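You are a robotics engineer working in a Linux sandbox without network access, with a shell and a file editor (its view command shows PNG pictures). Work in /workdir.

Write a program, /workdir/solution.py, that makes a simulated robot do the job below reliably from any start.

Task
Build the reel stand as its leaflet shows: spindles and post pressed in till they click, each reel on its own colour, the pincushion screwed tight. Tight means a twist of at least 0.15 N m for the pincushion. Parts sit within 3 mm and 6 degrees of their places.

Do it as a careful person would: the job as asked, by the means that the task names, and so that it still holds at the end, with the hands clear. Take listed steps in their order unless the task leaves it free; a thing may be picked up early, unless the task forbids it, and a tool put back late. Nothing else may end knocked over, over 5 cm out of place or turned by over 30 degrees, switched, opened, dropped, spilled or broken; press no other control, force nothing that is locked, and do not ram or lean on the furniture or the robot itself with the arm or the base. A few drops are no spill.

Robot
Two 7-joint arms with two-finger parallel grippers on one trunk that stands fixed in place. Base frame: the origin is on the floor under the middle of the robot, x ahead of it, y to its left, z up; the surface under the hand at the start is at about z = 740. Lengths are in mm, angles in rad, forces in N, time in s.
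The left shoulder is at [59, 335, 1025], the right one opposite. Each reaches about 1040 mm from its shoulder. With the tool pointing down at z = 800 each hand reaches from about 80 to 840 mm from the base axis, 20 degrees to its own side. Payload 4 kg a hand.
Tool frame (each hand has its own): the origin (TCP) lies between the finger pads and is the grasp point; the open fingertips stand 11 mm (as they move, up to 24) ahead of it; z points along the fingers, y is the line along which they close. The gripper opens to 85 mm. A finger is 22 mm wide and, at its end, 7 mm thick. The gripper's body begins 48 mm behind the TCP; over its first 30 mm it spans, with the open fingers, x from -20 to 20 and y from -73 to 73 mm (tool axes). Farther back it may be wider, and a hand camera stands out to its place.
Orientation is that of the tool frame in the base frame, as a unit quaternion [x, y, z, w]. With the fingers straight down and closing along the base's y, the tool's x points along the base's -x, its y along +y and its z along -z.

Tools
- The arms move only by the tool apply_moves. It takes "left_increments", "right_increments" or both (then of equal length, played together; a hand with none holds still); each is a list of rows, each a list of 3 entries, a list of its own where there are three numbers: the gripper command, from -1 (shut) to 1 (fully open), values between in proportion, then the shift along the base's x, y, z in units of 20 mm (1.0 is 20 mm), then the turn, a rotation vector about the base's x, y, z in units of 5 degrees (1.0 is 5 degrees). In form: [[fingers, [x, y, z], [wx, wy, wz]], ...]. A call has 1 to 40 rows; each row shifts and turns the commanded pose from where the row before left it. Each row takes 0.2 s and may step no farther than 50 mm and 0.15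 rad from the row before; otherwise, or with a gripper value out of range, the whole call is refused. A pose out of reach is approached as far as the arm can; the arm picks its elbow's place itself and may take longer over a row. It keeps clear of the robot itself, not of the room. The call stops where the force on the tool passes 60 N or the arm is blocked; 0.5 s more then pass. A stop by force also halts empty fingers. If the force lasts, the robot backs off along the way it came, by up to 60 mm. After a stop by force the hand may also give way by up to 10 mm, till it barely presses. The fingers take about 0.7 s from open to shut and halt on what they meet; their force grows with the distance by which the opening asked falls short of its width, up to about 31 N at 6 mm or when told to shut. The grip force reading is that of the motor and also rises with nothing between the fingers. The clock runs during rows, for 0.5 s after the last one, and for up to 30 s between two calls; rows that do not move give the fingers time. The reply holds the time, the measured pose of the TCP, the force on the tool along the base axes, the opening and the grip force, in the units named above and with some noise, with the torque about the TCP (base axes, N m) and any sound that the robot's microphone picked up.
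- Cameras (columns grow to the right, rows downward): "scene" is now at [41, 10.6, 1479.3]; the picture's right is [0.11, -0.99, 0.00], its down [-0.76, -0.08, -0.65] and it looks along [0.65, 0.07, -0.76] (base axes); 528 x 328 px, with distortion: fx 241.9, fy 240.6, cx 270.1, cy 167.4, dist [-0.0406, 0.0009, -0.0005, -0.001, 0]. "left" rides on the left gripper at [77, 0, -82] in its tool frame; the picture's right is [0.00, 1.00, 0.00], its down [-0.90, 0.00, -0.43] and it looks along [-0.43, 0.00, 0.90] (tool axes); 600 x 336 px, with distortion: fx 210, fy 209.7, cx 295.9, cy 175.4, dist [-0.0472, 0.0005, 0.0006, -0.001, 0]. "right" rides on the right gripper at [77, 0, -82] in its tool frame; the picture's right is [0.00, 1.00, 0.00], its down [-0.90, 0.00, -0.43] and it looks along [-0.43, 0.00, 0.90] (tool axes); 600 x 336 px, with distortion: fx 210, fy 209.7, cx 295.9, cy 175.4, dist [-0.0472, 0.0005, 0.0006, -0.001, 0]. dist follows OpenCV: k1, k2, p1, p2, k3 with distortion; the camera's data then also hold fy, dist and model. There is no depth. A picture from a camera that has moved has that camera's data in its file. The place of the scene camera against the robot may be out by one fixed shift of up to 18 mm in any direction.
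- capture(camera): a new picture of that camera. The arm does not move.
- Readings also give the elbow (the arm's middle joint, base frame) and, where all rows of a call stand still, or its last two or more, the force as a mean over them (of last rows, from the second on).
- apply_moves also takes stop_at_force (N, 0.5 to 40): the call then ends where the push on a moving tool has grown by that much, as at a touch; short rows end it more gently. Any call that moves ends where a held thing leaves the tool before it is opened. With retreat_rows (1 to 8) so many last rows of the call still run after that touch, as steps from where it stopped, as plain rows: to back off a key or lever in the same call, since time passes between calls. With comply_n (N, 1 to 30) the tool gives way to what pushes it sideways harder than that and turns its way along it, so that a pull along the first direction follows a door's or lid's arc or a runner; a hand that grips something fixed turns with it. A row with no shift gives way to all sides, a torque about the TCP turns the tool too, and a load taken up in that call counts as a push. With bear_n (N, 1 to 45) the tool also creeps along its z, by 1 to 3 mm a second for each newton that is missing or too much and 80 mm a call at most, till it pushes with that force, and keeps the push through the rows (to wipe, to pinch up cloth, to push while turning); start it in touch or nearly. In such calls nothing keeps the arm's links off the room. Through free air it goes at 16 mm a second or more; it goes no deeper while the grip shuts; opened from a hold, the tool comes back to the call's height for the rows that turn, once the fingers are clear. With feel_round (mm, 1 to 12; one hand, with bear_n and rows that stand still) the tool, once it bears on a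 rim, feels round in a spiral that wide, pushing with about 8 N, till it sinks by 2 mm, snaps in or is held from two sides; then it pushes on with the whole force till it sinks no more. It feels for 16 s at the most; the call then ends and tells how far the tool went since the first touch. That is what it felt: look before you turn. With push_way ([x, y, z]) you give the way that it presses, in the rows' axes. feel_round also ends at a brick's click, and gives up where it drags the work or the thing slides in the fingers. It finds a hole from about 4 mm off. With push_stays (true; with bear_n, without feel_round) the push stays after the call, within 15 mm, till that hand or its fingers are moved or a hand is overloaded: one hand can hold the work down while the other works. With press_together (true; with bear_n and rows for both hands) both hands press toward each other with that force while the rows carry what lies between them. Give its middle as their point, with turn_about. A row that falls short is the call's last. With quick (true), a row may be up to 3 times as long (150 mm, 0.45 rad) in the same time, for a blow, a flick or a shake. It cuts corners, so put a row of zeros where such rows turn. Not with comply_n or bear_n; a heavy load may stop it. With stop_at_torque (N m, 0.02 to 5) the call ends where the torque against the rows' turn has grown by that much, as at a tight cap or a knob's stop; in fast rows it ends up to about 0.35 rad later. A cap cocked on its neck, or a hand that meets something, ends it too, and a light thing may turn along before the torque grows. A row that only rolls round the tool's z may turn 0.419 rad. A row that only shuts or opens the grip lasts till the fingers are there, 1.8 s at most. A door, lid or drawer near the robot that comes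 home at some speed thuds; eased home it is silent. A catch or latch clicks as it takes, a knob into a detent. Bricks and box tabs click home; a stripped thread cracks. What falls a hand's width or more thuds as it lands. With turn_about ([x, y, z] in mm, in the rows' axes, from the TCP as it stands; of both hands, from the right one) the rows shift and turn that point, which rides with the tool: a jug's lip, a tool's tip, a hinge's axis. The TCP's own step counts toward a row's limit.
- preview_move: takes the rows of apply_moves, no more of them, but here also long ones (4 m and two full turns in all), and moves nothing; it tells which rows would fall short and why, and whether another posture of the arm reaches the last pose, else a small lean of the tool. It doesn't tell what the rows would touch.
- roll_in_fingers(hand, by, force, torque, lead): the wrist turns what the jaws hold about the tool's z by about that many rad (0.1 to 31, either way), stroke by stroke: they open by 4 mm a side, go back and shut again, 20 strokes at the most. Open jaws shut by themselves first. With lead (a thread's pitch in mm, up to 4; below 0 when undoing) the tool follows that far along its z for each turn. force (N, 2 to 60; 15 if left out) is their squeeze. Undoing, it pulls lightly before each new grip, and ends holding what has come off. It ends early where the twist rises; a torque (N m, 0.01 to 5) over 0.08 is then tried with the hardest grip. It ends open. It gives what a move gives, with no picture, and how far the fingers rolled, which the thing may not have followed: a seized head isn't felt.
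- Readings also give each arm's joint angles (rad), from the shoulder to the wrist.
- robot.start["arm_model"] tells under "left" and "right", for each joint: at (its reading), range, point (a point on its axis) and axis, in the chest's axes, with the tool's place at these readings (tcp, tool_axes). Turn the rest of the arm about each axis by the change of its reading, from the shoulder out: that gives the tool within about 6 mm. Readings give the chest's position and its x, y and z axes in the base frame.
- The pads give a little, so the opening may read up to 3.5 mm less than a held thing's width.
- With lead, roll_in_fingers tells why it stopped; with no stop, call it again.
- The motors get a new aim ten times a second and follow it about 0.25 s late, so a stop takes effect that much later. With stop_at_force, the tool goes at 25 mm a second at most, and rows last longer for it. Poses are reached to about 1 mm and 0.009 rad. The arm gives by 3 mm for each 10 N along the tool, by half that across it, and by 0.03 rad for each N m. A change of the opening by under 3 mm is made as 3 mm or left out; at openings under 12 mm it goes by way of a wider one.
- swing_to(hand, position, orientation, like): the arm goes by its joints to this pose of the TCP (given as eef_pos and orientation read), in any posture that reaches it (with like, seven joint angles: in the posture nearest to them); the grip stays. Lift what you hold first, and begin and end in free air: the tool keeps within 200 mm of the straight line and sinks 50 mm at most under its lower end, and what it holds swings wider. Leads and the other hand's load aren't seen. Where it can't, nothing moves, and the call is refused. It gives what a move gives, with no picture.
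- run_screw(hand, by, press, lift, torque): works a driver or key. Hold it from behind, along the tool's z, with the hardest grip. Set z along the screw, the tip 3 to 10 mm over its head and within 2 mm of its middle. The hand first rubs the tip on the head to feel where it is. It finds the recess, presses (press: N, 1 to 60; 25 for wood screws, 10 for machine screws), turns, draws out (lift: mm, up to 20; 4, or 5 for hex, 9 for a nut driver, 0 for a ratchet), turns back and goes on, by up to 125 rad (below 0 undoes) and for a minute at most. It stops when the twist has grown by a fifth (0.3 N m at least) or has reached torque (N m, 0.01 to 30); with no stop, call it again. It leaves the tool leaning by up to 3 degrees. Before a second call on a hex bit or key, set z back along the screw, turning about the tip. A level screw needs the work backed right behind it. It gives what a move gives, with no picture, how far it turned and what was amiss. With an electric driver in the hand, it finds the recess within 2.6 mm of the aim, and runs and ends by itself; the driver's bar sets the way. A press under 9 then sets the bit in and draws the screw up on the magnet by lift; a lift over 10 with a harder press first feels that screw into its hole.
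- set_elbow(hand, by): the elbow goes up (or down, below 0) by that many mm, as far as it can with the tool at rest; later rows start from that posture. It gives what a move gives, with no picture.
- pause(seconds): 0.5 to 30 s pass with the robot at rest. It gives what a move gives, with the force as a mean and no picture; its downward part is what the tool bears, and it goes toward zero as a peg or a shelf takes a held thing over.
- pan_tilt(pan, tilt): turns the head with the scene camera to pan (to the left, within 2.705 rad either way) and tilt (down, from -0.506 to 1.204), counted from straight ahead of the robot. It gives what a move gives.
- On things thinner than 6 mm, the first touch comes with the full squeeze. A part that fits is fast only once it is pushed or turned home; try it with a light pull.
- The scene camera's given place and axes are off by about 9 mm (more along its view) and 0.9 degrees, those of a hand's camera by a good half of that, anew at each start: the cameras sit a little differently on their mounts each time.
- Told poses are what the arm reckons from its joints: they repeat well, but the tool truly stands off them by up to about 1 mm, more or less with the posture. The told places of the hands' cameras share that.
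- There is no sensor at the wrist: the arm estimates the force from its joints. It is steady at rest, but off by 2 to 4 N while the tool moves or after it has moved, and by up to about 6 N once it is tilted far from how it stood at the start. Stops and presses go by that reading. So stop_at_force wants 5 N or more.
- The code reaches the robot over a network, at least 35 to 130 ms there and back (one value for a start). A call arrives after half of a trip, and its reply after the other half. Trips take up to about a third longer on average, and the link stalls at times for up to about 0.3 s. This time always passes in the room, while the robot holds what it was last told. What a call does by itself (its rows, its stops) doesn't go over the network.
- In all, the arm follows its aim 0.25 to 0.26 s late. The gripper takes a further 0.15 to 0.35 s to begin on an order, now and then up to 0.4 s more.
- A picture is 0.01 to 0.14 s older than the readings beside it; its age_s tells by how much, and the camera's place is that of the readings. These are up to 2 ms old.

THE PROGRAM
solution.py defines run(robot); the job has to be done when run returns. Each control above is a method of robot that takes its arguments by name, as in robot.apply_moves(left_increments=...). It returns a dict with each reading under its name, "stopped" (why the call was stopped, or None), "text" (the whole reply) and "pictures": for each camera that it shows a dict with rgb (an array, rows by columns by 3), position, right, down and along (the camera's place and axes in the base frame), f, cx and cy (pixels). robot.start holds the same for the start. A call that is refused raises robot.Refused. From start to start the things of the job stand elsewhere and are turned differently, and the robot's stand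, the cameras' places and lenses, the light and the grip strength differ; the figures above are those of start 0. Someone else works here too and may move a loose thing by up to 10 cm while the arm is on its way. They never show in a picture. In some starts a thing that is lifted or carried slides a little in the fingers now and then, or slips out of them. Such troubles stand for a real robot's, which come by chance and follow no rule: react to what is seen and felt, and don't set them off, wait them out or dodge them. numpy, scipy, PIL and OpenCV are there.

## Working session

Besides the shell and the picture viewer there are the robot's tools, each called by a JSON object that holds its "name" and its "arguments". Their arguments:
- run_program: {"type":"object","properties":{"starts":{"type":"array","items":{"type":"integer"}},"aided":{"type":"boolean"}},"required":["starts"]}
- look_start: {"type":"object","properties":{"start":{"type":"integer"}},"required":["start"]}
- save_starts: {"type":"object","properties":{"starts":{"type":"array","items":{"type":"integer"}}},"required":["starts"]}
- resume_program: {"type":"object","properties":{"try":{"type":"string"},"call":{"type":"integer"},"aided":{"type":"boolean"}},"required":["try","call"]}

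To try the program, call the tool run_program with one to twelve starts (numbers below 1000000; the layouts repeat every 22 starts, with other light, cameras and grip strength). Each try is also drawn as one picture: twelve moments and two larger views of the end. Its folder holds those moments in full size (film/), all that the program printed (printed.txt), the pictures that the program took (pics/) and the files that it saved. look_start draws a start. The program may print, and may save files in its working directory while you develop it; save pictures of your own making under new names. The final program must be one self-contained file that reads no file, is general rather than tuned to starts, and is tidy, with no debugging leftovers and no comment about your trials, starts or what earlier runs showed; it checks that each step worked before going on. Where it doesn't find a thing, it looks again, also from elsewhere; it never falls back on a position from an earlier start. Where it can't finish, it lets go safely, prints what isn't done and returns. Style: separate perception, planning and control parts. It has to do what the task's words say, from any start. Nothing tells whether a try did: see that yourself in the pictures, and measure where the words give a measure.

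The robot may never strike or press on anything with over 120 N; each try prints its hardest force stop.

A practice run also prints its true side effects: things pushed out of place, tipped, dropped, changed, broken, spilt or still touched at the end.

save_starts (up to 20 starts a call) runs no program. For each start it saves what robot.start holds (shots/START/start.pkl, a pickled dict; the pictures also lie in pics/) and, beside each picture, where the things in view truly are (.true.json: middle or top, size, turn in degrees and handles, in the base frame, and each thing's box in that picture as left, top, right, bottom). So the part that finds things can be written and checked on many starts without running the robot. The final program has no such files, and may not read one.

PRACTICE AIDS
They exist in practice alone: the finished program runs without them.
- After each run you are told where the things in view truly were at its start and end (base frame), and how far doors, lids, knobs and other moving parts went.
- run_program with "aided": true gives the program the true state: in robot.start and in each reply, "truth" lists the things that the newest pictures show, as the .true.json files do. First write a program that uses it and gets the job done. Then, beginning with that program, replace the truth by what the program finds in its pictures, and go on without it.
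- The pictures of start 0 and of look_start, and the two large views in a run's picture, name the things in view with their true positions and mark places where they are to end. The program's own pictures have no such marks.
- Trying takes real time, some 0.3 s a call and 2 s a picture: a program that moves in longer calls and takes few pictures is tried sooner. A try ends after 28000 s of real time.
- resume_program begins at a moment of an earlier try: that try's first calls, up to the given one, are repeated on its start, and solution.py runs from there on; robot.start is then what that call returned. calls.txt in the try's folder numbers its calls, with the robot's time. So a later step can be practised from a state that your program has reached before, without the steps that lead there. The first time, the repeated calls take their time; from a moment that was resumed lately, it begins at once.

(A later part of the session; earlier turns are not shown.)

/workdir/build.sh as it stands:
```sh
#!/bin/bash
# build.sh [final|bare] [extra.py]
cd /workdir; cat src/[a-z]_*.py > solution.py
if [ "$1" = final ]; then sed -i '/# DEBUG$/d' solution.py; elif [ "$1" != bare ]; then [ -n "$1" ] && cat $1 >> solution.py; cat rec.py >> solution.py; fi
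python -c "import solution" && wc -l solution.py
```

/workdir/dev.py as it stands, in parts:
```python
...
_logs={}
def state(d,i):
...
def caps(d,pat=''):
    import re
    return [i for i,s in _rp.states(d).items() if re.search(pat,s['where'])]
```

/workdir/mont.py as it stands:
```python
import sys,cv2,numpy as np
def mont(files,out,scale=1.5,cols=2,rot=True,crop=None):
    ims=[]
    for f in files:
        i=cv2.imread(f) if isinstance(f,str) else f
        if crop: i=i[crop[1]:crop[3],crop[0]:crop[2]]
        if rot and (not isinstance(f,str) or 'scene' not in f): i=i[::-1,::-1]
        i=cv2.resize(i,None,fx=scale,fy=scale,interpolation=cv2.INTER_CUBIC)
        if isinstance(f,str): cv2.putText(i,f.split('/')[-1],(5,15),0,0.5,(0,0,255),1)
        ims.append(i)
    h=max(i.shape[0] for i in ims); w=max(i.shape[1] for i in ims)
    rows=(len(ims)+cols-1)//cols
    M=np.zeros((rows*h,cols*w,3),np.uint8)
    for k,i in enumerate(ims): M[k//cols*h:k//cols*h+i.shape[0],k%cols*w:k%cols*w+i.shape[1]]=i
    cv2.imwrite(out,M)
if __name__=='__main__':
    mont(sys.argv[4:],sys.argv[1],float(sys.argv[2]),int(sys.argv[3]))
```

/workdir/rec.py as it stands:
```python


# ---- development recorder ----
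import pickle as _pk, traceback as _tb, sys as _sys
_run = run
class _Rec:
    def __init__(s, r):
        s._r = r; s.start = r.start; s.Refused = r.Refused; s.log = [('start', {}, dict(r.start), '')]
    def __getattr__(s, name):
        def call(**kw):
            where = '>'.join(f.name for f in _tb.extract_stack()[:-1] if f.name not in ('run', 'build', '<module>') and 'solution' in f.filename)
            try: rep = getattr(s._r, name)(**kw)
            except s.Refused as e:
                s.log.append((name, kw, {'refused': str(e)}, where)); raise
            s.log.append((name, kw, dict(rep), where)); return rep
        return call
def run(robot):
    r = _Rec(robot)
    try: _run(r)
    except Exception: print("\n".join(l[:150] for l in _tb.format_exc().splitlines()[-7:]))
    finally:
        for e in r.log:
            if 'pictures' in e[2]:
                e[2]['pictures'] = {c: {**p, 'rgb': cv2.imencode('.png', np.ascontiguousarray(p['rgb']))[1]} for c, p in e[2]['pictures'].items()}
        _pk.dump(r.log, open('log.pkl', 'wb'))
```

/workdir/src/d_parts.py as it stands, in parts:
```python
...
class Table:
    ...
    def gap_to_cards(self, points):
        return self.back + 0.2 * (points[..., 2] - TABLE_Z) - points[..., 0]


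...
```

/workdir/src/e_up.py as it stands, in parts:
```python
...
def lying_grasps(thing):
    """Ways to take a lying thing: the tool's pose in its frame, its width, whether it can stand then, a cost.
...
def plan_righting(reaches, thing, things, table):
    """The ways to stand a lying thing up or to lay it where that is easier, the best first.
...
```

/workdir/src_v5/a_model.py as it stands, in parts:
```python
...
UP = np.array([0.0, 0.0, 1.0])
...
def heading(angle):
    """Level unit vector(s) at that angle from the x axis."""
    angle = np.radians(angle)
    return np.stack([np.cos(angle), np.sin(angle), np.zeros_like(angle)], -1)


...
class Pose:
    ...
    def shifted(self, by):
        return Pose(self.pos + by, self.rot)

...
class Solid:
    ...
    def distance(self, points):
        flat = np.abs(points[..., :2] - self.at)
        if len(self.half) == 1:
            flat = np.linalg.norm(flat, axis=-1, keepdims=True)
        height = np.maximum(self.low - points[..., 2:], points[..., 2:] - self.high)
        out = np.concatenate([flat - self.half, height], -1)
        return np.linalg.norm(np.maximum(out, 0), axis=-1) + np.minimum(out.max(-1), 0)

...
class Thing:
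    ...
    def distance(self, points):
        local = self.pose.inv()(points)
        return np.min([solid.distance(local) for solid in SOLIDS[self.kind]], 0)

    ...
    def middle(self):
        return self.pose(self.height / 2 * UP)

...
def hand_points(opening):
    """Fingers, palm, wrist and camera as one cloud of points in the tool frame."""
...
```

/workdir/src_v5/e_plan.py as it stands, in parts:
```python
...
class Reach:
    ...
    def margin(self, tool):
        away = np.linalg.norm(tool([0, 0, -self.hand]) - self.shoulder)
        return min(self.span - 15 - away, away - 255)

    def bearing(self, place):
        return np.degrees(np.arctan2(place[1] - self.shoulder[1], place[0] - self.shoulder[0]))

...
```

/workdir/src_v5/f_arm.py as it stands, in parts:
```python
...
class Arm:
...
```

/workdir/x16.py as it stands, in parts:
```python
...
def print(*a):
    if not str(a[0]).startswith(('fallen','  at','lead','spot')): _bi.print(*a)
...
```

View /workdir/v/a.png

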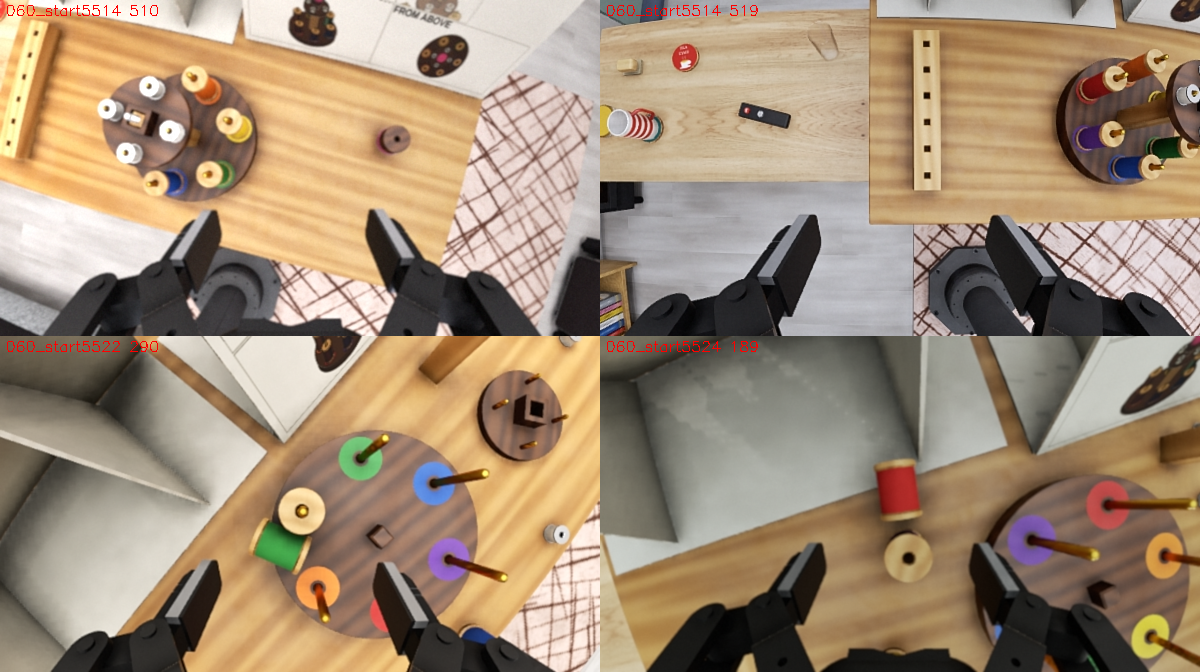

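```bash
cd /workdir; python replay.py 060_start5524 & python replay.py 060_start5522; wait; cat > t73.py <<'E'
from dev import *
import dev
for d,c in (('060_start5524',191),('060_start5522',295)):
    c=max(i for i in caps(d,'inspect') if i<=c)
    s=state(d,c); L=dev._logs[d][0]
    class Rb: start=L[0][2]
    R={side:Arm(Rb,side).reach for side in ('left','right')}
    b=[t for t in s.loose if t.lies][0]; print(d,b.middle,b.pose.rot.apply(UP),s.table)
    for skip in [None]+sorted([t for t in s.loose if not t.lies],key=lambda o:o.distance(b.middle))[:2]:
        things=[t for t in s.things if t is not skip]
        print(' without',skip and (skip.kind,skip.middle.round()),[(p.side,round(p.cost,1),p.width,round((p.start*p.grasp).tilt-180)) for p in plan_righting(R,b,things,s.table)[:4]])
    others=[t for t in s.things if t is not b]
    for side,reach in R.items():
      for st in (b.pose,b.end_for_end):
        for g,w,stands,bo in lying_grasps(b):
            tool=st*g
            back=max(0,-tool.rot.apply(UP)@heading(reach.bearing(tool.pos)))
            m=min(reach.margin(tool),reach.margin(tool.shifted(80*UP)))
            pts=tool(hand_points(w+12))
            if m>0 and side=='left': print('   ',side,w,round(tool.tilt-180),'margin',round(m),'cards',round(s.table.gap_to_cards(pts).min(),1),'things',[(t.kind,round(t.distance(pts).min())) for t in others if t.distance(pts).min()<5],'back',round(back,2))
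E
python t73.py
```

```text
replayed only 271 274
060_start5524 75
replayed only 307 310
060_start5522 89
060_start5524 [845.2  68.8 758. ] [ 1.  -0.2  0. ] Table(low=array([ 518., -487.]), high=array([899., 389.]), back=np.float64(845.0))
 without None []
 without ('reel', array([793.,  78., 763.])) []
 without ('reel', array([687., 124., 763.])) []
    left 36 -20 margin 4 cards -33.0 things [] back 0
    left 36 -35 margin 86 cards -5.0 things [('reel', 4)] back 0
    left 36 -24 margin 19 cards -15.8 things [] back 0
    left 36 -30 margin 51 cards -15.2 things [] back 0
    left 36 -54 margin 151 cards -13.4 things [('reel', 0)] back 0
060_start5522 [779.3  69.8 779.8] [0.9 0.3 0. ] Table(low=array([ 515., -436.]), high=array([878., 440.]), back=np.float64(851.0))
 without None [('left', np.float64(33.0), 46.0, -30), ('left', np.float64(40.3), 46.0, -50), ('left', np.float64(40.5), 46.0, -40)]
 without ('reel', array([625., 212., 763.])) [('left', np.float64(33.0), 46.0, -30), ('left', np.float64(40.3), 46.0, -50), ('left', np.float64(40.5), 46.0, -40)]
 without ('reel', array([544.,  16., 763.])) [('left', np.float64(33.0), 46.0, -30), ('left', np.float64(40.3), 46.0, -50), ('left', np.float64(40.5), 46.0, -40)]
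    left 36 -20 margin 28 cards 41.8 things [('spindle', -3), ('spindle', 5), ('reel', -15)] back 0
    left 36 -35 margin 85 cards 66.6 things [('spindle', -1), ('spindle', -2), ('reel', -15)] back 0
    left 46.0 -30 margin 40 cards 34.8 things [('spindle', -1)] back 0
    left 46.0 -40 margin 63 cards 34.9 things [('spindle', -1)] back 0
    left 46.0 -50 margin 85 cards 37.4 things [('spindle', -1)] back 0
    left 36 -24 margin 39 cards 56.3 things [('spindle', -4), ('spindle', 0), ('reel', -14)] back 0
    left 36 -30 margin 61 cards 56.8 things [('spindle', -3), ('spindle', 1), ('spindle', -2), ('reel', -14)] back 0
    left 36 -54 margin 130 cards 58.6 things [('spindle', -2), ('spindle', -3), ('spindle', 4), ('reel', -15)] back 0
    left 46.0 -30 margin 40 cards 34.8 things [('spindle', -1)] back 0
    left 46.0 -40 margin 63 cards 34.9 things [('spindle', -1)] back 0
    left 46.0 -50 margin 85 cards 37.4 things [('spindle', -1)] back 0EXC the reel couldn't be fitted
EXC the reel couldn't be fitted
```

```bash
cd /workdir; grep -l "Error\|Traceback" runs/0[3-6]*/printed.txt; cat > xq.py <<'E'

# ---- practice: quieter prints ----
import builtins as _bi, re as _re
def print(*a):
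    s=' '.join(map(str,a))
    if not s.startswith(('fallen','lead','spot')) and not any(w in s for w in ('wiggle','gauged','high')) and not _re.match(r'\d+ \w+ \d\.\d\d \[',s): _bi.print(s[:110])
E
./build.sh xq.py
```

```text
2245 solution.py
```

{"name": "run_program", "arguments": {"starts": [6600,6601,6602,6603,6604,6605,6606,6607,6608,6609,6610,6619]}}

```text
start 6600: the program ran to its end; ended at 1055 s after 725 calls; force stops 0; side effects: none; picture: runs/061_start6600/film.png
truly, at the start (base frame, mm): reel stand base middle [714.0, 2.0, 758.0], turned -97.0 degrees; red cotton reel middle [730.0, 418.0, 763.0], turned 61.0 degrees; orange cotton reel middle [625.0, 213.0, 763.0], turned -164.0 degrees; yellow cotton reel middle [786.0, 221.0, 763.0], turned 83.0 degrees; green cotton reel middle [592.0, 404.0, 763.0], turned 150.0 degrees; blue cotton reel middle [544.0, 16.0, 763.0], turned -12.0 degrees; purple cotton reel middle [546.0, 228.0, 763.0], turned 125.0 degrees; bobbin disc middle [666.0, -214.0, 752.0], turned 122.0 degrees; bobbin middle [673.0, -348.0, 746.0], turned -139.0 degrees; bobbin middle [546.0, -139.0, 746.0], turned 64.0 degrees; bobbin middle [784.0, -243.0, 746.0], turned -34.0 degrees; bobbin middle [554.0, -372.0, 746.0], turned -103.0 degrees; spindle middle [578.0, 307.0, 783.0], turned -83.0 degrees; spindle middle [618.0, 312.0, 783.0], turned -83.0 degrees; spindle middle [658.0, 316.0, 783.0], turned -83.0 degrees; spindle middle [698.0, 321.0, 783.0], turned -83.0 degrees
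truly, at the end (base frame, mm): reel stand base middle [717.0, 2.0, 758.0], turned -99.0 degrees; red cotton reel middle [657.0, 51.0, 785.0], turned 28.0 degrees; orange cotton reel middle [730.0, 79.0, 785.0], turned -174.0 degrees; yellow cotton reel middle [791.0, 29.0, 785.0], turned 69.0 degrees; green cotton reel middle [778.0, -47.0, 785.0], turned 109.0 degrees; blue cotton reel middle [705.0, -75.0, 785.0], turned -12.0 degrees; purple cotton reel middle [644.0, -25.0, 785.0], turned 103.0 degrees; bobbin disc middle [717.0, 2.0, 869.0], turned 79.0 degrees; bobbin middle [710.0, -35.0, 871.0], turned -95.0 degrees; bobbin middle [754.0, -5.0, 871.0], turned 55.0 degrees; bobbin middle [680.0, 9.0, 871.0], turned -14.0 degrees; bobbin middle [724.0, 39.0, 871.0], turned -41.0 degrees; spindle middle [790.0, 30.0, 786.0], turned -105.0 degrees; spindle middle [777.0, -47.0, 786.0], turned -110.0 degrees; spindle middle [730.0, 79.0, 786.0], turned -102.0 degrees; spindle middle [704.0, -75.0, 786.0], turned -115.0 degrees
Looking again: the reel isn't where it was
  at 172
316 pressed on post True
721 tight 2142.0 [-0.12 -0.03 -0.01  0.41  0.69] 0.14

start 6601: the program ran to its end; ended at 50 s after 35 calls; force stops 0; side effects: none; picture: runs/061_start6601/film.png
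truly, at the start (base frame, mm): reel stand base middle [700.0, 0.0, 758.0], turned -90.0 degrees; red cotton reel middle [659.0, 289.0, 763.0], turned 42.0 degrees; orange cotton reel middle [757.0, 171.0, 763.0], turned 98.0 degrees; yellow cotton reel middle [572.0, 290.0, 763.0], turned -67.0 degrees; green cotton reel middle [556.0, 76.0, 763.0], turned -171.0 degrees; blue cotton reel middle [727.0, 267.0, 763.0], turned -147.0 degrees; purple cotton reel middle [589.0, 212.0, 763.0], turned -155.0 degrees; bobbin disc middle [618.0, -287.0, 752.0], turned 83.0 degrees; bobbin middle [692.0, -382.0, 746.0], turned 41.0 degrees; bobbin middle [659.0, -168.0, 746.0], turned 75.0 degrees; bobbin middle [763.0, -205.0, 746.0], turned -56.0 degrees; bobbin middle [552.0, -134.0, 746.0], turned 122.0 degrees; spindle middle [595.0, 391.0, 783.0], turned -88.0 degrees; spindle middle [635.0, 392.0, 783.0], turned -88.0 degrees; spindle middle [675.0, 393.0, 783.0], turned -88.0 degrees; spindle middle [715.0, 394.0, 783.0], turned -88.0 degrees
truly, at the end (base frame, mm): reel stand base middle [700.0, 0.0, 758.0], turned -90.0 degrees; red cotton reel middle [659.0, 289.0, 763.0], turned 42.0 degrees; orange cotton reel middle [757.0, 171.0, 763.0], turned 98.0 degrees; yellow cotton reel middle [572.0, 290.0, 763.0], turned -67.0 degrees; green cotton reel middle [556.0, 76.0, 763.0], turned -171.0 degrees; blue cotton reel middle [727.0, 267.0, 763.0], turned -147.0 degrees; purple cotton reel middle [589.0, 212.0, 763.0], turned -155.0 degrees; bobbin disc middle [618.0, -287.0, 752.0], turned 83.0 degrees; bobbin middle [692.0, -382.0, 746.0], turned 41.0 degrees; bobbin middle [659.0, -168.0, 746.0], turned 75.0 degrees; bobbin middle [763.0, -205.0, 746.0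], turned -56.0 degrees; bobbin middle [552.0, -134.0, 746.0], turned 122.0 degrees; spindle middle [595.0, 391.0, 783.0], turned -88.0 degrees; spindle middle [635.0, 392.0, 783.0], turned -88.0 degrees; spindle middle [675.0, 393.0, 783.0], turned -88.0 degrees; spindle middle [715.0, 394.0, 783.0], turned -88.0 degrees
Stopped: the left camera doesn't find the base. Not done: all

start 6602: the program ran to its end; ended at 956 s after 687 calls; force stops 0; side effects: none; picture: runs/061_start6602/film.png
truly, at the start (base frame, mm): reel stand base middle [704.0, -73.0, 758.0], turned 94.0 degrees; red cotton reel middle [755.0, 160.0, 763.0], turned -174.0 degrees; orange cotton reel middle [586.0, 85.0, 763.0], turned -59.0 degrees; yellow cotton reel middle [686.0, 125.0, 763.0], turned -143.0 degrees; green cotton reel middle [549.0, -13.0, 763.0], turned 75.0 degrees; blue cotton reel middle [582.0, 163.0, 763.0], turned -117.0 degrees; purple cotton reel middle [793.0, 78.0, 763.0], turned 3.0 degrees; bobbin disc middle [592.0, -278.0, 752.0], turned -97.0 degrees; bobbin middle [562.0, -388.0, 746.0], turned 145.0 degrees; bobbin middle [736.0, -247.0, 746.0], turned -102.0 degrees; bobbin middle [787.0, -391.0, 746.0], turned 44.0 degrees; bobbin middle [808.0, -266.0, 746.0], turned -175.0 degrees; spindle middle [557.0, 278.0, 783.0], turned -97.0 degrees; spindle middle [596.0, 272.0, 783.0], turned -97.0 degrees; spindle middle [636.0, 267.0, 783.0], turned -97.0 degrees; spindle middle [676.0, 262.0, 783.0], turned -97.0 degrees
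truly, at the end (base frame, mm): reel stand base middle [704.0, -69.0, 758.0], turned 93.0 degrees; red cotton reel middle [774.0, -104.0, 785.0], turned 166.0 degrees; orange cotton reel middle [708.0, -147.0, 785.0], turned -71.0 degrees; yellow cotton reel middle [639.0, -111.0, 785.0], turned -165.0 degrees; green cotton reel middle [634.0, -33.0, 785.0], turned 68.0 degrees; blue cotton reel middle [700.0, 9.0, 785.0], turned -128.0 degrees; purple cotton reel middle [769.0, -27.0, 785.0], turned -6.0 degrees; bobbin disc middle [704.0, -69.0, 869.0], turned -87.0 degrees; bobbin middle [742.0, -67.0, 871.0], turned 171.0 degrees; bobbin middle [706.0, -107.0, 871.0], turned -51.0 degrees; bobbin middle [702.0, -31.0, 871.0], turned 122.0 degrees; bobbin middle [667.0, -71.0, 871.0], turned -158.0 degrees; spindle middle [773.0, -105.0, 786.0], turned -124.0 degrees; spindle middle [769.0, -27.0, 786.0], turned -119.0 degrees; spindle middle [707.0, -147.0, 786.0], turned -129.0 degrees; spindle middle [700.0, 9.0, 786.0], turned -119.0 degrees
683 tight 2142.0 [0.04 0.13 0.05 0.2  0.7 ] 0.24

start 6603: the program ran to its end; ended at 961 s after 698 calls; force stops 0; side effects: none; picture: runs/061_start6603/film.png
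truly, at the start (base frame, mm): reel stand base middle [706.0, -1.0, 758.0], turned -87.0 degrees; red cotton reel middle [556.0, 93.0, 763.0], turned -137.0 degrees; orange cotton reel middle [544.0, 12.0, 763.0], turned -141.0 degrees; yellow cotton reel middle [660.0, 419.0, 763.0], turned -44.0 degrees; green cotton reel middle [650.0, 185.0, 763.0], turned 5.0 degrees; blue cotton reel middle [727.0, 175.0, 763.0], turned -78.0 degrees; purple cotton reel middle [647.0, 267.0, 763.0], turned -144.0 degrees; bobbin disc middle [603.0, -255.0, 752.0], turned -83.0 degrees; bobbin middle [699.0, -309.0, 746.0], turned 120.0 degrees; bobbin middle [730.0, -169.0, 746.0], turned 3.0 degrees; bobbin middle [549.0, -150.0, 746.0], turned 83.0 degrees; bobbin middle [761.0, -261.0, 746.0], turned -100.0 degrees; spindle middle [590.0, 352.0, 783.0], turned -92.0 degrees; spindle middle [630.0, 350.0, 783.0], turned -92.0 degrees; spindle middle [670.0, 349.0, 783.0], turned -92.0 degrees; spindle middle [710.0, 347.0, 783.0], turned -92.0 degrees
truly, at the end (base frame, mm): reel stand base middle [707.0, 0.0, 758.0], turned -88.0 degrees; red cotton reel middle [639.0, 37.0, 785.0], turned -139.0 degrees; orange cotton reel middle [705.0, 78.0, 785.0], turned -127.0 degrees; yellow cotton reel middle [774.0, 42.0, 785.0], turned -74.0 degrees; green cotton reel middle [776.0, -37.0, 785.0], turned -9.0 degrees; blue cotton reel middle [711.0, -77.0, 785.0], turned -98.0 degrees; purple cotton reel middle [642.0, -41.0, 785.0], turned -171.0 degrees; bobbin disc middle [707.0, 1.0, 869.0], turned -89.0 degrees; bobbin middle [707.0, -37.0, 871.0], turned 180.0 degrees; bobbin middle [707.0, 38.0, 871.0], turned 59.0 degrees; bobbin middle [745.0, 1.0, 871.0], turned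 78.0 degrees; bobbin middle [670.0, 0.0, 871.0], turned -77.0 degrees; spindle middle [776.0, -36.0, 786.0], turned -123.0 degrees; spindle middle [774.0, 42.0, 786.0], turned -117.0 degrees; spindle middle [710.0, -77.0, 786.0], turned -127.0 degrees; spindle middle [705.0, 78.0, 786.0], turned -118.0 degrees
695 tight 2156.0 [ 0.12 -0.02  0.21  0.25  0.59] 0.12

start 6604: the program ran to its end; ended at 983 s after 713 calls; force stops 0; side effects: none; picture: runs/061_start6604/film.png
truly, at the start (base frame, mm): reel stand base middle [728.0, -97.0, 758.0], turned -90.0 degrees; red cotton reel middle [558.0, 4.0, 763.0], turned -119.0 degrees; orange cotton reel middle [574.0, 67.0, 763.0], turned 3.0 degrees; yellow cotton reel middle [634.0, 68.0, 763.0], turned 64.0 degrees; green cotton reel middle [745.0, 117.0, 763.0], turned -32.0 degrees; blue cotton reel middle [775.0, 181.0, 763.0], turned 94.0 degrees; purple cotton reel middle [554.0, -71.0, 763.0], turned -54.0 degrees; bobbin disc middle [681.0, -303.0, 752.0], turned -173.0 degrees; bobbin middle [581.0, -275.0, 746.0], turned -113.0 degrees; bobbin middle [585.0, -449.0, 746.0], turned -4.0 degrees; bobbin middle [535.0, -261.0, 746.0], turned -54.0 degrees; bobbin middle [815.0, -397.0, 746.0], turned 151.0 degrees; spindle middle [585.0, 264.0, 783.0], turned -81.0 degrees; spindle middle [624.0, 271.0, 783.0], turned -81.0 degrees; spindle middle [664.0, 277.0, 783.0], turned -81.0 degrees; spindle middle [703.0, 284.0, 783.0], turned -81.0 degrees
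truly, at the end (base frame, mm): reel stand base middle [728.0, -97.0, 758.0], turned -90.0 degrees; red cotton reel middle [662.0, -58.0, 785.0], turned -119.0 degrees; orange cotton reel middle [729.0, -19.0, 785.0], turned 2.0 degrees; yellow cotton reel middle [796.0, -58.0, 785.0], turned 50.0 degrees; green cotton reel middle [796.0, -135.0, 785.0], turned -51.0 degrees; blue cotton reel middle [729.0, -175.0, 785.0], turned 69.0 degrees; purple cotton reel middle [661.0, -136.0, 785.0], turned -63.0 degrees; bobbin disc middle [728.0, -97.0, 869.0], turned -179.0 degrees; bobbin middle [729.0, -134.0, 871.0], turned -54.0 degrees; bobbin middle [728.0, -59.0, 871.0], turned 82.0 degrees; bobbin middle [766.0, -96.0, 871.0], turned -45.0 degrees; bobbin middle [691.0, -97.0, 871.0], turned 178.0 degrees; spindle middle [796.0, -136.0, 786.0], turned -106.0 degrees; spindle middle [796.0, -58.0, 786.0], turned -103.0 degrees; spindle middle [728.0, -175.0, 786.0], turned -113.0 degrees; spindle middle [729.0, -19.0, 786.0], turned -105.0 degrees
709 tight 2142.0 [ 0.   -0.02 -0.13  0.33  0.42] 0.12

start 6605: the program ran to its end; ended at 985 s after 692 calls; force stops 0; side effects: none; picture: runs/061_start6605/film.png
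truly, at the start (base frame, mm): reel stand base middle [719.0, 14.0, 758.0], turned -83.0 degrees; red cotton reel middle [799.0, 191.0, 763.0], turned -80.0 degrees; orange cotton reel middle [601.0, 186.0, 763.0], turned 78.0 degrees; yellow cotton reel middle [672.0, 413.0, 763.0], turned -45.0 degrees; green cotton reel middle [555.0, -25.0, 763.0], turned -15.0 degrees; blue cotton reel middle [600.0, 412.0, 763.0], turned 20.0 degrees; purple cotton reel middle [716.0, 248.0, 763.0], turned 149.0 degrees; bobbin disc middle [660.0, -200.0, 752.0], turned -117.0 degrees; bobbin middle [645.0, -305.0, 746.0], turned 32.0 degrees; bobbin middle [549.0, -332.0, 746.0], turned 81.0 degrees; bobbin middle [663.0, -354.0, 746.0], turned 103.0 degrees; bobbin middle [712.0, -314.0, 746.0], turned -144.0 degrees; spindle middle [595.0, 350.0, 783.0], turned -90.0 degrees; spindle middle [635.0, 350.0, 783.0], turned -90.0 degrees; spindle middle [675.0, 350.0, 783.0], turned -90.0 degrees; spindle middle [715.0, 350.0, 783.0], turned -90.0 degrees
truly, at the end (base frame, mm): reel stand base middle [721.0, 14.0, 758.0], turned -84.0 degrees; red cotton reel middle [651.0, 46.0, 785.0], turned -96.0 degrees; orange cotton reel middle [714.0, 91.0, 785.0], turned 72.0 degrees; yellow cotton reel middle [784.0, 59.0, 785.0], turned -64.0 degrees; green cotton reel middle [792.0, -18.0, 785.0], turned -24.0 degrees; blue cotton reel middle [729.0, -64.0, 785.0], turned -48.0 degrees; purple cotton reel middle [659.0, -31.0, 785.0], turned 128.0 degrees; bobbin disc middle [721.0, 14.0, 869.0], turned -83.0 degrees; bobbin middle [725.0, -24.0, 871.0], turned 95.0 degrees; bobbin middle [758.0, 19.0, 871.0], turned 107.0 degrees; bobbin middle [717.0, 52.0, 871.0],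 turned 176.0 degrees; bobbin middle [684.0, 10.0, 871.0], turned -117.0 degrees; spindle middle [793.0, -18.0, 786.0], turned -119.0 degrees; spindle middle [784.0, 60.0, 786.0], turned -113.0 degrees; spindle middle [729.0, -63.0, 786.0], turned -123.0 degrees; spindle middle [713.0, 92.0, 786.0], turned -113.0 degrees
688 tight 2142.0 [ 0.07  0.04 -0.06  0.36  0.25] 0.16

start 6606: the program ran to its end; ended at 973 s after 709 calls; force stops 0; side effects: none; picture: runs/061_start6606/film.png
truly, at the start (base frame, mm): reel stand base middle [691.0, 108.0, 758.0], turned -13.0 degrees; red cotton reel middle [639.0, 367.0, 763.0], turned -62.0 degrees; orange cotton reel middle [542.0, 371.0, 763.0], turned -167.0 degrees; yellow cotton reel middle [795.0, 497.0, 763.0], turned -87.0 degrees; green cotton reel middle [640.0, 281.0, 763.0], turned -96.0 degrees; blue cotton reel middle [759.0, 304.0, 763.0], turned -61.0 degrees; purple cotton reel middle [762.0, 379.0, 763.0], turned -89.0 degrees; bobbin disc middle [609.0, -108.0, 752.0], turned -94.0 degrees; bobbin middle [618.0, -225.0, 746.0], turned 140.0 degrees; bobbin middle [814.0, -231.0, 746.0], turned -29.0 degrees; bobbin middle [554.0, -260.0, 746.0], turned 149.0 degrees; bobbin middle [805.0, -75.0, 746.0], turned -175.0 degrees; spindle middle [590.0, 442.0, 783.0], turned -92.0 degrees; spindle middle [630.0, 441.0, 783.0], turned -92.0 degrees; spindle middle [670.0, 440.0, 783.0], turned -92.0 degrees; spindle middle [710.0, 439.0, 783.0], turned -92.0 degrees
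truly, at the end (base frame, mm): reel stand base middle [692.0, 110.0, 758.0], turned -14.0 degrees; red cotton reel middle [639.0, 54.0, 785.0], turned -93.0 degrees; orange cotton reel middle [617.0, 129.0, 785.0], turned 169.0 degrees; yellow cotton reel middle [671.0, 186.0, 785.0], turned -134.0 degrees; green cotton reel middle [747.0, 167.0, 785.0], turned -104.0 degrees; blue cotton reel middle [768.0, 92.0, 785.0], turned -80.0 degrees; purple cotton reel middle [714.0, 36.0, 785.0], turned -69.0 degrees; bobbin disc middle [692.0, 110.0, 869.0], turned -104.0 degrees; bobbin middle [701.0, 147.0, 871.0], turned -175.0 degrees; bobbin middle [656.0, 119.0, 871.0], turned -22.0 degrees; bobbin middle [729.0, 102.0, 871.0], turned 141.0 degrees; bobbin middle [684.0, 73.0, 871.0], turned -143.0 degrees; spindle middle [768.0, 92.0, 786.0], turned -123.0 degrees; spindle middle [746.0, 167.0, 786.0], turned -117.0 degrees; spindle middle [714.0, 36.0, 786.0], turned -128.0 degrees; spindle middle [670.0, 185.0, 786.0], turned -116.0 degrees
Looking again: the bobbin isn't where it was
  at 358
705 tight 2156.0 [ 0.25 -0.05  0.3   0.16  0.76] 0.22

start 6607: the program ran to its end; ended at 1061 s after 749 calls; force stops 0; side effects: none; picture: runs/061_start6607/film.png
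truly, at the start (base frame, mm): reel stand base middle [704.0, -12.0, 758.0], turned -91.0 degrees; red cotton reel middle [646.0, 138.0, 763.0], turned -85.0 degrees; orange cotton reel middle [799.0, 275.0, 763.0], turned -157.0 degrees; yellow cotton reel middle [563.0, 125.0, 763.0], turned 89.0 degrees; green cotton reel middle [658.0, 281.0, 763.0], turned 21.0 degrees; blue cotton reel middle [626.0, 208.0, 763.0], turned 10.0 degrees; purple cotton reel middle [777.0, 179.0, 763.0], turned 37.0 degrees; bobbin disc middle [606.0, -230.0, 752.0], turned -114.0 degrees; bobbin middle [814.0, -370.0, 746.0], turned -97.0 degrees; bobbin middle [564.0, 43.0, 746.0], turned -126.0 degrees; bobbin middle [729.0, -309.0, 746.0], turned -153.0 degrees; bobbin middle [643.0, -391.0, 746.0], turned 46.0 degrees; spindle middle [572.0, 368.0, 783.0], turned -91.0 degrees; spindle middle [612.0, 368.0, 783.0], turned -91.0 degrees; spindle middle [652.0, 367.0, 783.0], turned -91.0 degrees; spindle middle [692.0, 367.0, 783.0], turned -91.0 degrees
truly, at the end (base frame, mm): reel stand base middle [759.0, 27.0, 758.0], turned -129.0 degrees; red cotton reel middle [731.0, 100.0, 785.0], turned -133.0 degrees; orange cotton reel middle [808.0, 88.0, 785.0], turned 147.0 degrees; yellow cotton reel middle [836.0, 15.0, 785.0], turned 49.0 degrees; green cotton reel middle [788.0, -45.0, 785.0], turned -41.0 degrees; blue cotton reel middle [710.0, -34.0, 785.0], turned -49.0 degrees; purple cotton reel middle [682.0, 40.0, 785.0], turned -23.0 degrees; bobbin disc middle [759.0, 27.0, 869.0], turned -129.0 degrees; bobbin middle [730.0, 51.0, 871.0], turned -106.0 degrees; bobbin middle [789.0, 4.0, 871.0], turned -151.0 degrees; bobbin middle [736.0, -2.0, 871.0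], turned -131.0 degrees; bobbin middle [783.0, 57.0, 871.0], turned 83.0 degrees; spindle middle [836.0, 16.0, 786.0], turned -157.0 degrees; spindle middle [787.0, -45.0, 786.0], turned -163.0 degrees; spindle middle [710.0, -33.0, 786.0], turned -165.0 degrees; spindle middle [682.0, 39.0, 786.0], turned -167.0 degrees
745 tight 2646.0 [ 0.02 -0.19 -0.05  0.32  0.67] 0.2

start 6608: the program ran to its end; ended at 1043 s after 712 calls; force stops 0; side effects: none; picture: runs/061_start6608/film.png
truly, at the start (base frame, mm): reel stand base middle [704.0, -10.0, 758.0], turned -83.0 degrees; red cotton reel middle [528.0, 105.0, 763.0], turned -54.0 degrees; orange cotton reel middle [593.0, 293.0, 763.0], turned -80.0 degrees; yellow cotton reel middle [719.0, 283.0, 763.0], turned -8.0 degrees; green cotton reel middle [728.0, 205.0, 763.0], turned -140.0 degrees; blue cotton reel middle [657.0, 244.0, 763.0], turned 23.0 degrees; purple cotton reel middle [802.0, 236.0, 763.0], turned 100.0 degrees; bobbin disc middle [611.0, -208.0, 752.0], turned -173.0 degrees; bobbin middle [725.0, -169.0, 746.0], turned -61.0 degrees; bobbin middle [762.0, -349.0, 746.0], turned 177.0 degrees; bobbin middle [605.0, -320.0, 746.0], turned -165.0 degrees; bobbin middle [680.0, -332.0, 746.0], turned 16.0 degrees; spindle middle [605.0, 356.0, 783.0], turned -90.0 degrees; spindle middle [645.0, 356.0, 783.0], turned -90.0 degrees; spindle middle [685.0, 356.0, 783.0], turned -90.0 degrees; spindle middle [725.0, 355.0, 783.0], turned -90.0 degrees
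truly, at the end (base frame, mm): reel stand base middle [708.0, -10.0, 758.0], turned -84.0 degrees; red cotton reel middle [637.0, 22.0, 785.0], turned -56.0 degrees; orange cotton reel middle [699.0, 68.0, 785.0], turned -107.0 degrees; yellow cotton reel middle [771.0, 35.0, 785.0], turned -28.0 degrees; green cotton reel middle [779.0, -43.0, 785.0], turned -152.0 degrees; blue cotton reel middle [716.0, -89.0, 785.0], turned 0.0 degrees; purple cotton reel middle [645.0, -56.0, 785.0], turned 73.0 degrees; bobbin disc middle [708.0, -10.0, 869.0], turned -175.0 degrees; bobbin middle [705.0, 28.0, 871.0], turned 4.0 degrees; bobbin middle [671.0, -14.0, 871.0], turned -155.0 degrees; bobbin middle [745.0, -7.0, 871.0], turned -141.0 degrees; bobbin middle [711.0, -48.0, 871.0], turned 89.0 degrees; spindle middle [779.0, -42.0, 786.0], turned -121.0 degrees; spindle middle [771.0, 36.0, 786.0], turned -116.0 degrees; spindle middle [716.0, -88.0, 786.0], turned -125.0 degrees; spindle middle [700.0, 67.0, 786.0], turned -116.0 degrees
Looking again: the reel isn't where it was
  at 149
709 tight 2156.0 [-0.06 -0.1   0.12  0.2   0.68] 0.12

start 6609: the program ran to its end; ended at 1091 s after 765 calls; force stops 0; side effects: none; picture: runs/061_start6609/film.png
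truly, at the start (base frame, mm): reel stand base middle [694.0, 39.0, 758.0], turned 175.0 degrees; red cotton reel middle [610.0, 202.0, 763.0], turned -173.0 degrees; orange cotton reel middle [570.0, 411.0, 763.0], turned -29.0 degrees; yellow cotton reel middle [608.0, 268.0, 763.0], turned -124.0 degrees; green cotton reel middle [732.0, 434.0, 763.0], turned -151.0 degrees; blue cotton reel middle [660.0, 408.0, 763.0], turned -169.0 degrees; purple cotton reel middle [740.0, 241.0, 763.0], turned -19.0 degrees; bobbin disc middle [597.0, -234.0, 752.0], turned -165.0 degrees; bobbin middle [517.0, -18.0, 746.0], turned 59.0 degrees; bobbin middle [702.0, -286.0, 746.0], turned 104.0 degrees; bobbin middle [648.0, -134.0, 746.0], turned -100.0 degrees; bobbin middle [718.0, -351.0, 746.0], turned 80.0 degrees; spindle middle [604.0, 340.0, 783.0], turned -91.0 degrees; spindle middle [644.0, 339.0, 783.0], turned -91.0 degrees; spindle middle [684.0, 338.0, 783.0], turned -91.0 degrees; spindle middle [724.0, 337.0, 783.0], turned -91.0 degrees
truly, at the end (base frame, mm): reel stand base middle [695.0, 40.0, 758.0], turned 175.0 degrees; red cotton reel middle [741.0, 103.0, 785.0], turned 172.0 degrees; orange cotton reel middle [774.0, 33.0, 785.0], turned -63.0 degrees; yellow cotton reel middle [728.0, -31.0, 785.0], turned -146.0 degrees; green cotton reel middle [650.0, -24.0, 785.0], turned 168.0 degrees; blue cotton reel middle [618.0, 47.0, 785.0], turned 156.0 degrees; purple cotton reel middle [663.0, 110.0, 785.0], turned -33.0 degrees; bobbin disc middle [695.0, 40.0, 869.0], turned 175.0 degrees; bobbin middle [732.0, 37.0, 871.0], turned 74.0 degrees; bobbin middle [691.0, 1.0, 871.0], turned 158.0 degrees; bobbin middle [698.0, 78.0, 871.0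], turned -55.0 degrees; bobbin middle [657.0, 42.0, 871.0], turned 102.0 degrees; spindle middle [773.0, 33.0, 786.0], turned -116.0 degrees; spindle middle [728.0, -31.0, 786.0], turned -53.0 degrees; spindle middle [740.0, 103.0, 786.0], turned -110.0 degrees; spindle middle [650.0, -24.0, 786.0], turned -124.0 degrees
Looking again: the spindle has left the fingers
  at 59
87 inspect spindle [691. 204. 744.] 0.96
87 right spindle [691. 204. 744.] left 2.1 lean -15 8 to [604. 340. 746.] 0
108 set down spindle (0, 0) 1.4
360 pressed on post True
762 tight 2142.0 [ 0.1   0.02 -0.05  0.27  0.57] 0.15

start 6610: the program ran to its end; ended at 947 s after 676 calls; force stops 0; side effects: none; picture: runs/061_start6610/film.png
truly, at the start (base frame, mm): reel stand base middle [638.0, -46.0, 758.0], turned -86.0 degrees; red cotton reel middle [568.0, 412.0, 763.0], turned -68.0 degrees; orange cotton reel middle [539.0, 296.0, 763.0], turned -13.0 degrees; yellow cotton reel middle [778.0, 262.0, 763.0], turned -109.0 degrees; green cotton reel middle [709.0, 124.0, 763.0], turned -78.0 degrees; blue cotton reel middle [592.0, 117.0, 763.0], turned 175.0 degrees; purple cotton reel middle [776.0, 112.0, 763.0], turned -101.0 degrees; bobbin disc middle [622.0, -287.0, 752.0], turned 178.0 degrees; bobbin middle [777.0, -396.0, 746.0], turned 56.0 degrees; bobbin middle [716.0, -353.0, 746.0], turned 151.0 degrees; bobbin middle [639.0, -370.0, 746.0], turned 59.0 degrees; bobbin middle [710.0, -249.0, 746.0], turned -97.0 degrees; spindle middle [601.0, 346.0, 783.0], turned -91.0 degrees; spindle middle [641.0, 345.0, 783.0], turned -91.0 degrees; spindle middle [681.0, 344.0, 783.0], turned -91.0 degrees; spindle middle [721.0, 343.0, 783.0],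 turned -91.0 degrees
truly, at the end (base frame, mm): reel stand base middle [640.0, -44.0, 758.0], turned -86.0 degrees; red cotton reel middle [570.0, -9.0, 785.0], turned -111.0 degrees; orange cotton reel middle [635.0, 33.0, 785.0], turned -38.0 degrees; yellow cotton reel middle [704.0, -1.0, 785.0], turned -133.0 degrees; green cotton reel middle [709.0, -79.0, 785.0], turned -93.0 degrees; blue cotton reel middle [645.0, -122.0, 785.0], turned 157.0 degrees; purple cotton reel middle [575.0, -88.0, 785.0], turned -125.0 degrees; bobbin disc middle [640.0, -44.0, 869.0], turned -177.0 degrees; bobbin middle [603.0, -47.0, 871.0], turned 89.0 degrees; bobbin middle [638.0, -7.0, 871.0], turned -137.0 degrees; bobbin middle [678.0, -42.0, 871.0], turned 89.0 degrees; bobbin middle [642.0, -82.0, 871.0], turned -42.0 degrees; spindle middle [710.0, -79.0, 786.0], turned -125.0 degrees; spindle middle [705.0, -1.0, 786.0], turned -121.0 degrees; spindle middle [645.0, -122.0, 786.0], turned -132.0 degrees; spindle middle [635.0, 34.0, 786.0], turned -121.0 degrees
673 tight 2142.0 [-0.08  0.01  0.02  0.37  0.49] 0.16

start 6619: the program ran to its end; ended at 996 s after 700 calls; force stops 0; side effects: none; picture: runs/061_start6619/film.png
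truly, at the start (base frame, mm): reel stand base middle [729.0, -118.0, 758.0], turned -93.0 degrees; red cotton reel middle [579.0, 318.0, 763.0], turned -129.0 degrees; orange cotton reel middle [602.0, 74.0, 763.0], turned -4.0 degrees; yellow cotton reel middle [697.0, 28.0, 763.0], turned -174.0 degrees; green cotton reel middle [699.0, 136.0, 763.0], turned -86.0 degrees; blue cotton reel middle [784.0, 311.0, 763.0], turned -58.0 degrees; purple cotton reel middle [571.0, -65.0, 763.0], turned -81.0 degrees; bobbin disc middle [568.0, -377.0, 752.0], turned 111.0 degrees; bobbin middle [746.0, -260.0, 746.0], turned -179.0 degrees; bobbin middle [554.0, -281.0, 746.0], turned 10.0 degrees; bobbin middle [668.0, -272.0, 746.0], turned -12.0 degrees; bobbin middle [791.0, -354.0, 746.0], turned -112.0 degrees; spindle middle [573.0, 243.0, 783.0], turned -88.0 degrees; spindle middle [613.0, 244.0, 783.0], turned -88.0 degrees; spindle middle [653.0, 246.0, 783.0], turned -88.0 degrees; spindle middle [693.0, 247.0, 783.0], turned -88.0 degrees
truly, at the end (base frame, mm): reel stand base middle [733.0, -115.0, 758.0], turned -92.0 degrees; red cotton reel middle [668.0, -74.0, 785.0], turned -162.0 degrees; orange cotton reel middle [736.0, -38.0, 785.0], turned -9.0 degrees; yellow cotton reel middle [802.0, -79.0, 785.0], turned 176.0 degrees; green cotton reel middle [799.0, -157.0, 785.0], turned -109.0 degrees; blue cotton reel middle [730.0, -194.0, 785.0], turned -136.0 degrees; purple cotton reel middle [664.0, -151.0, 785.0], turned -89.0 degrees; bobbin disc middle [733.0, -115.0, 869.0], turned 89.0 degrees; bobbin middle [732.0, -153.0, 871.0], turned -150.0 degrees; bobbin middle [770.0, -115.0, 871.0], turned 22.0 degrees; bobbin middle [733.0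, -78.0, 871.0], turned 54.0 degrees; bobbin middle [695.0, -116.0, 871.0], turned -90.0 degrees; spindle middle [802.0, -79.0, 786.0], turned -105.0 degrees; spindle middle [798.0, -157.0, 786.0], turned -112.0 degrees; spindle middle [736.0, -37.0, 786.0], turned -109.0 degrees; spindle middle [729.0, -193.0, 786.0], turned -112.0 degrees
696 tight 2142.0 [-0.09  0.01 -0.08  0.1   0.5 ] 0.18
```

```bash
cd /workdir && ls && wc -l src/* && ls runs | tail -15
```

```text
build.sh
cal0_left.npy
cal0_right.npy
cal1.py
calobs.pkl
dev.py
drops.py
e1.py
e2.py
e3.py
e4.py
e5.py
e6.py
ed.py
explore.py
lg.py
lt.py
m2.py
m3.py
mont.py
mounts.pkl
o1.txt
o2.txt
peek.py
pics
rec.py
replay.py
resume.py
runs
shots
show.py
solution.py
src
src_v1
src_v2
src_v3
src_v4
src_v5
start0
strips.npy
sv
sv.py
sv2.py
t1.py
t10.py
t11.py
t12.py
t13.py
t14.py
t15.py
t16.py
t17.py
t18.py
t19.py
t2.py
t20.py
t21.py
t22.py
t23.py
t24.py
t25.py
t26.py
t27.py
t28.py
t29.py
t3.py
t30.py
t31.py
t32.py
t33.py
t34.py
t35.py
t36.py
t37.py
t38.py
t39.py
t4.py
t40.py
t41.py
t42.py
t43.py
t44.py
t45.py
t46.py
t47.py
t48.py
t49.py
t5.py
t50.py
t51.py
t52.py
t53.py
t54.py
t55.py
t56.py
t57.py
t58.py
t59.py
t6.py
t60.py
t61.py
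t62.py
t63.py
t64.py
t65.py
t66.py
t67.py
t68.py
t69.py
t7.py
t70.py
t71.py
t72.py
t73.py
t8.py
t9.py
tt.py
tw.py
v
vis.py
x1.py
x10.py
x11.py
x12.py
x13.py
x14.py
x15.py
x16.py
x2.py
x3.py
x4.py
x5.py
x6.py
x7.py
x8.py
x9.py
xn.py
xq.py
   257 src/a_model.py
   268 src/b_view.py
   149 src/c_find.py
   428 src/d_parts.py
   232 src/e_plan.py
   119 src/e_up.py
   180 src/f_arm.py
   581 src/g_job.py
  2214 total
060_start5522
060_start5523
060_start5524
061_start6600
061_start6601
061_start6602
061_start6603
061_start6604
061_start6605
061_start6606
061_start6607
061_start6608
061_start6609
061_start6610
061_start6619
```

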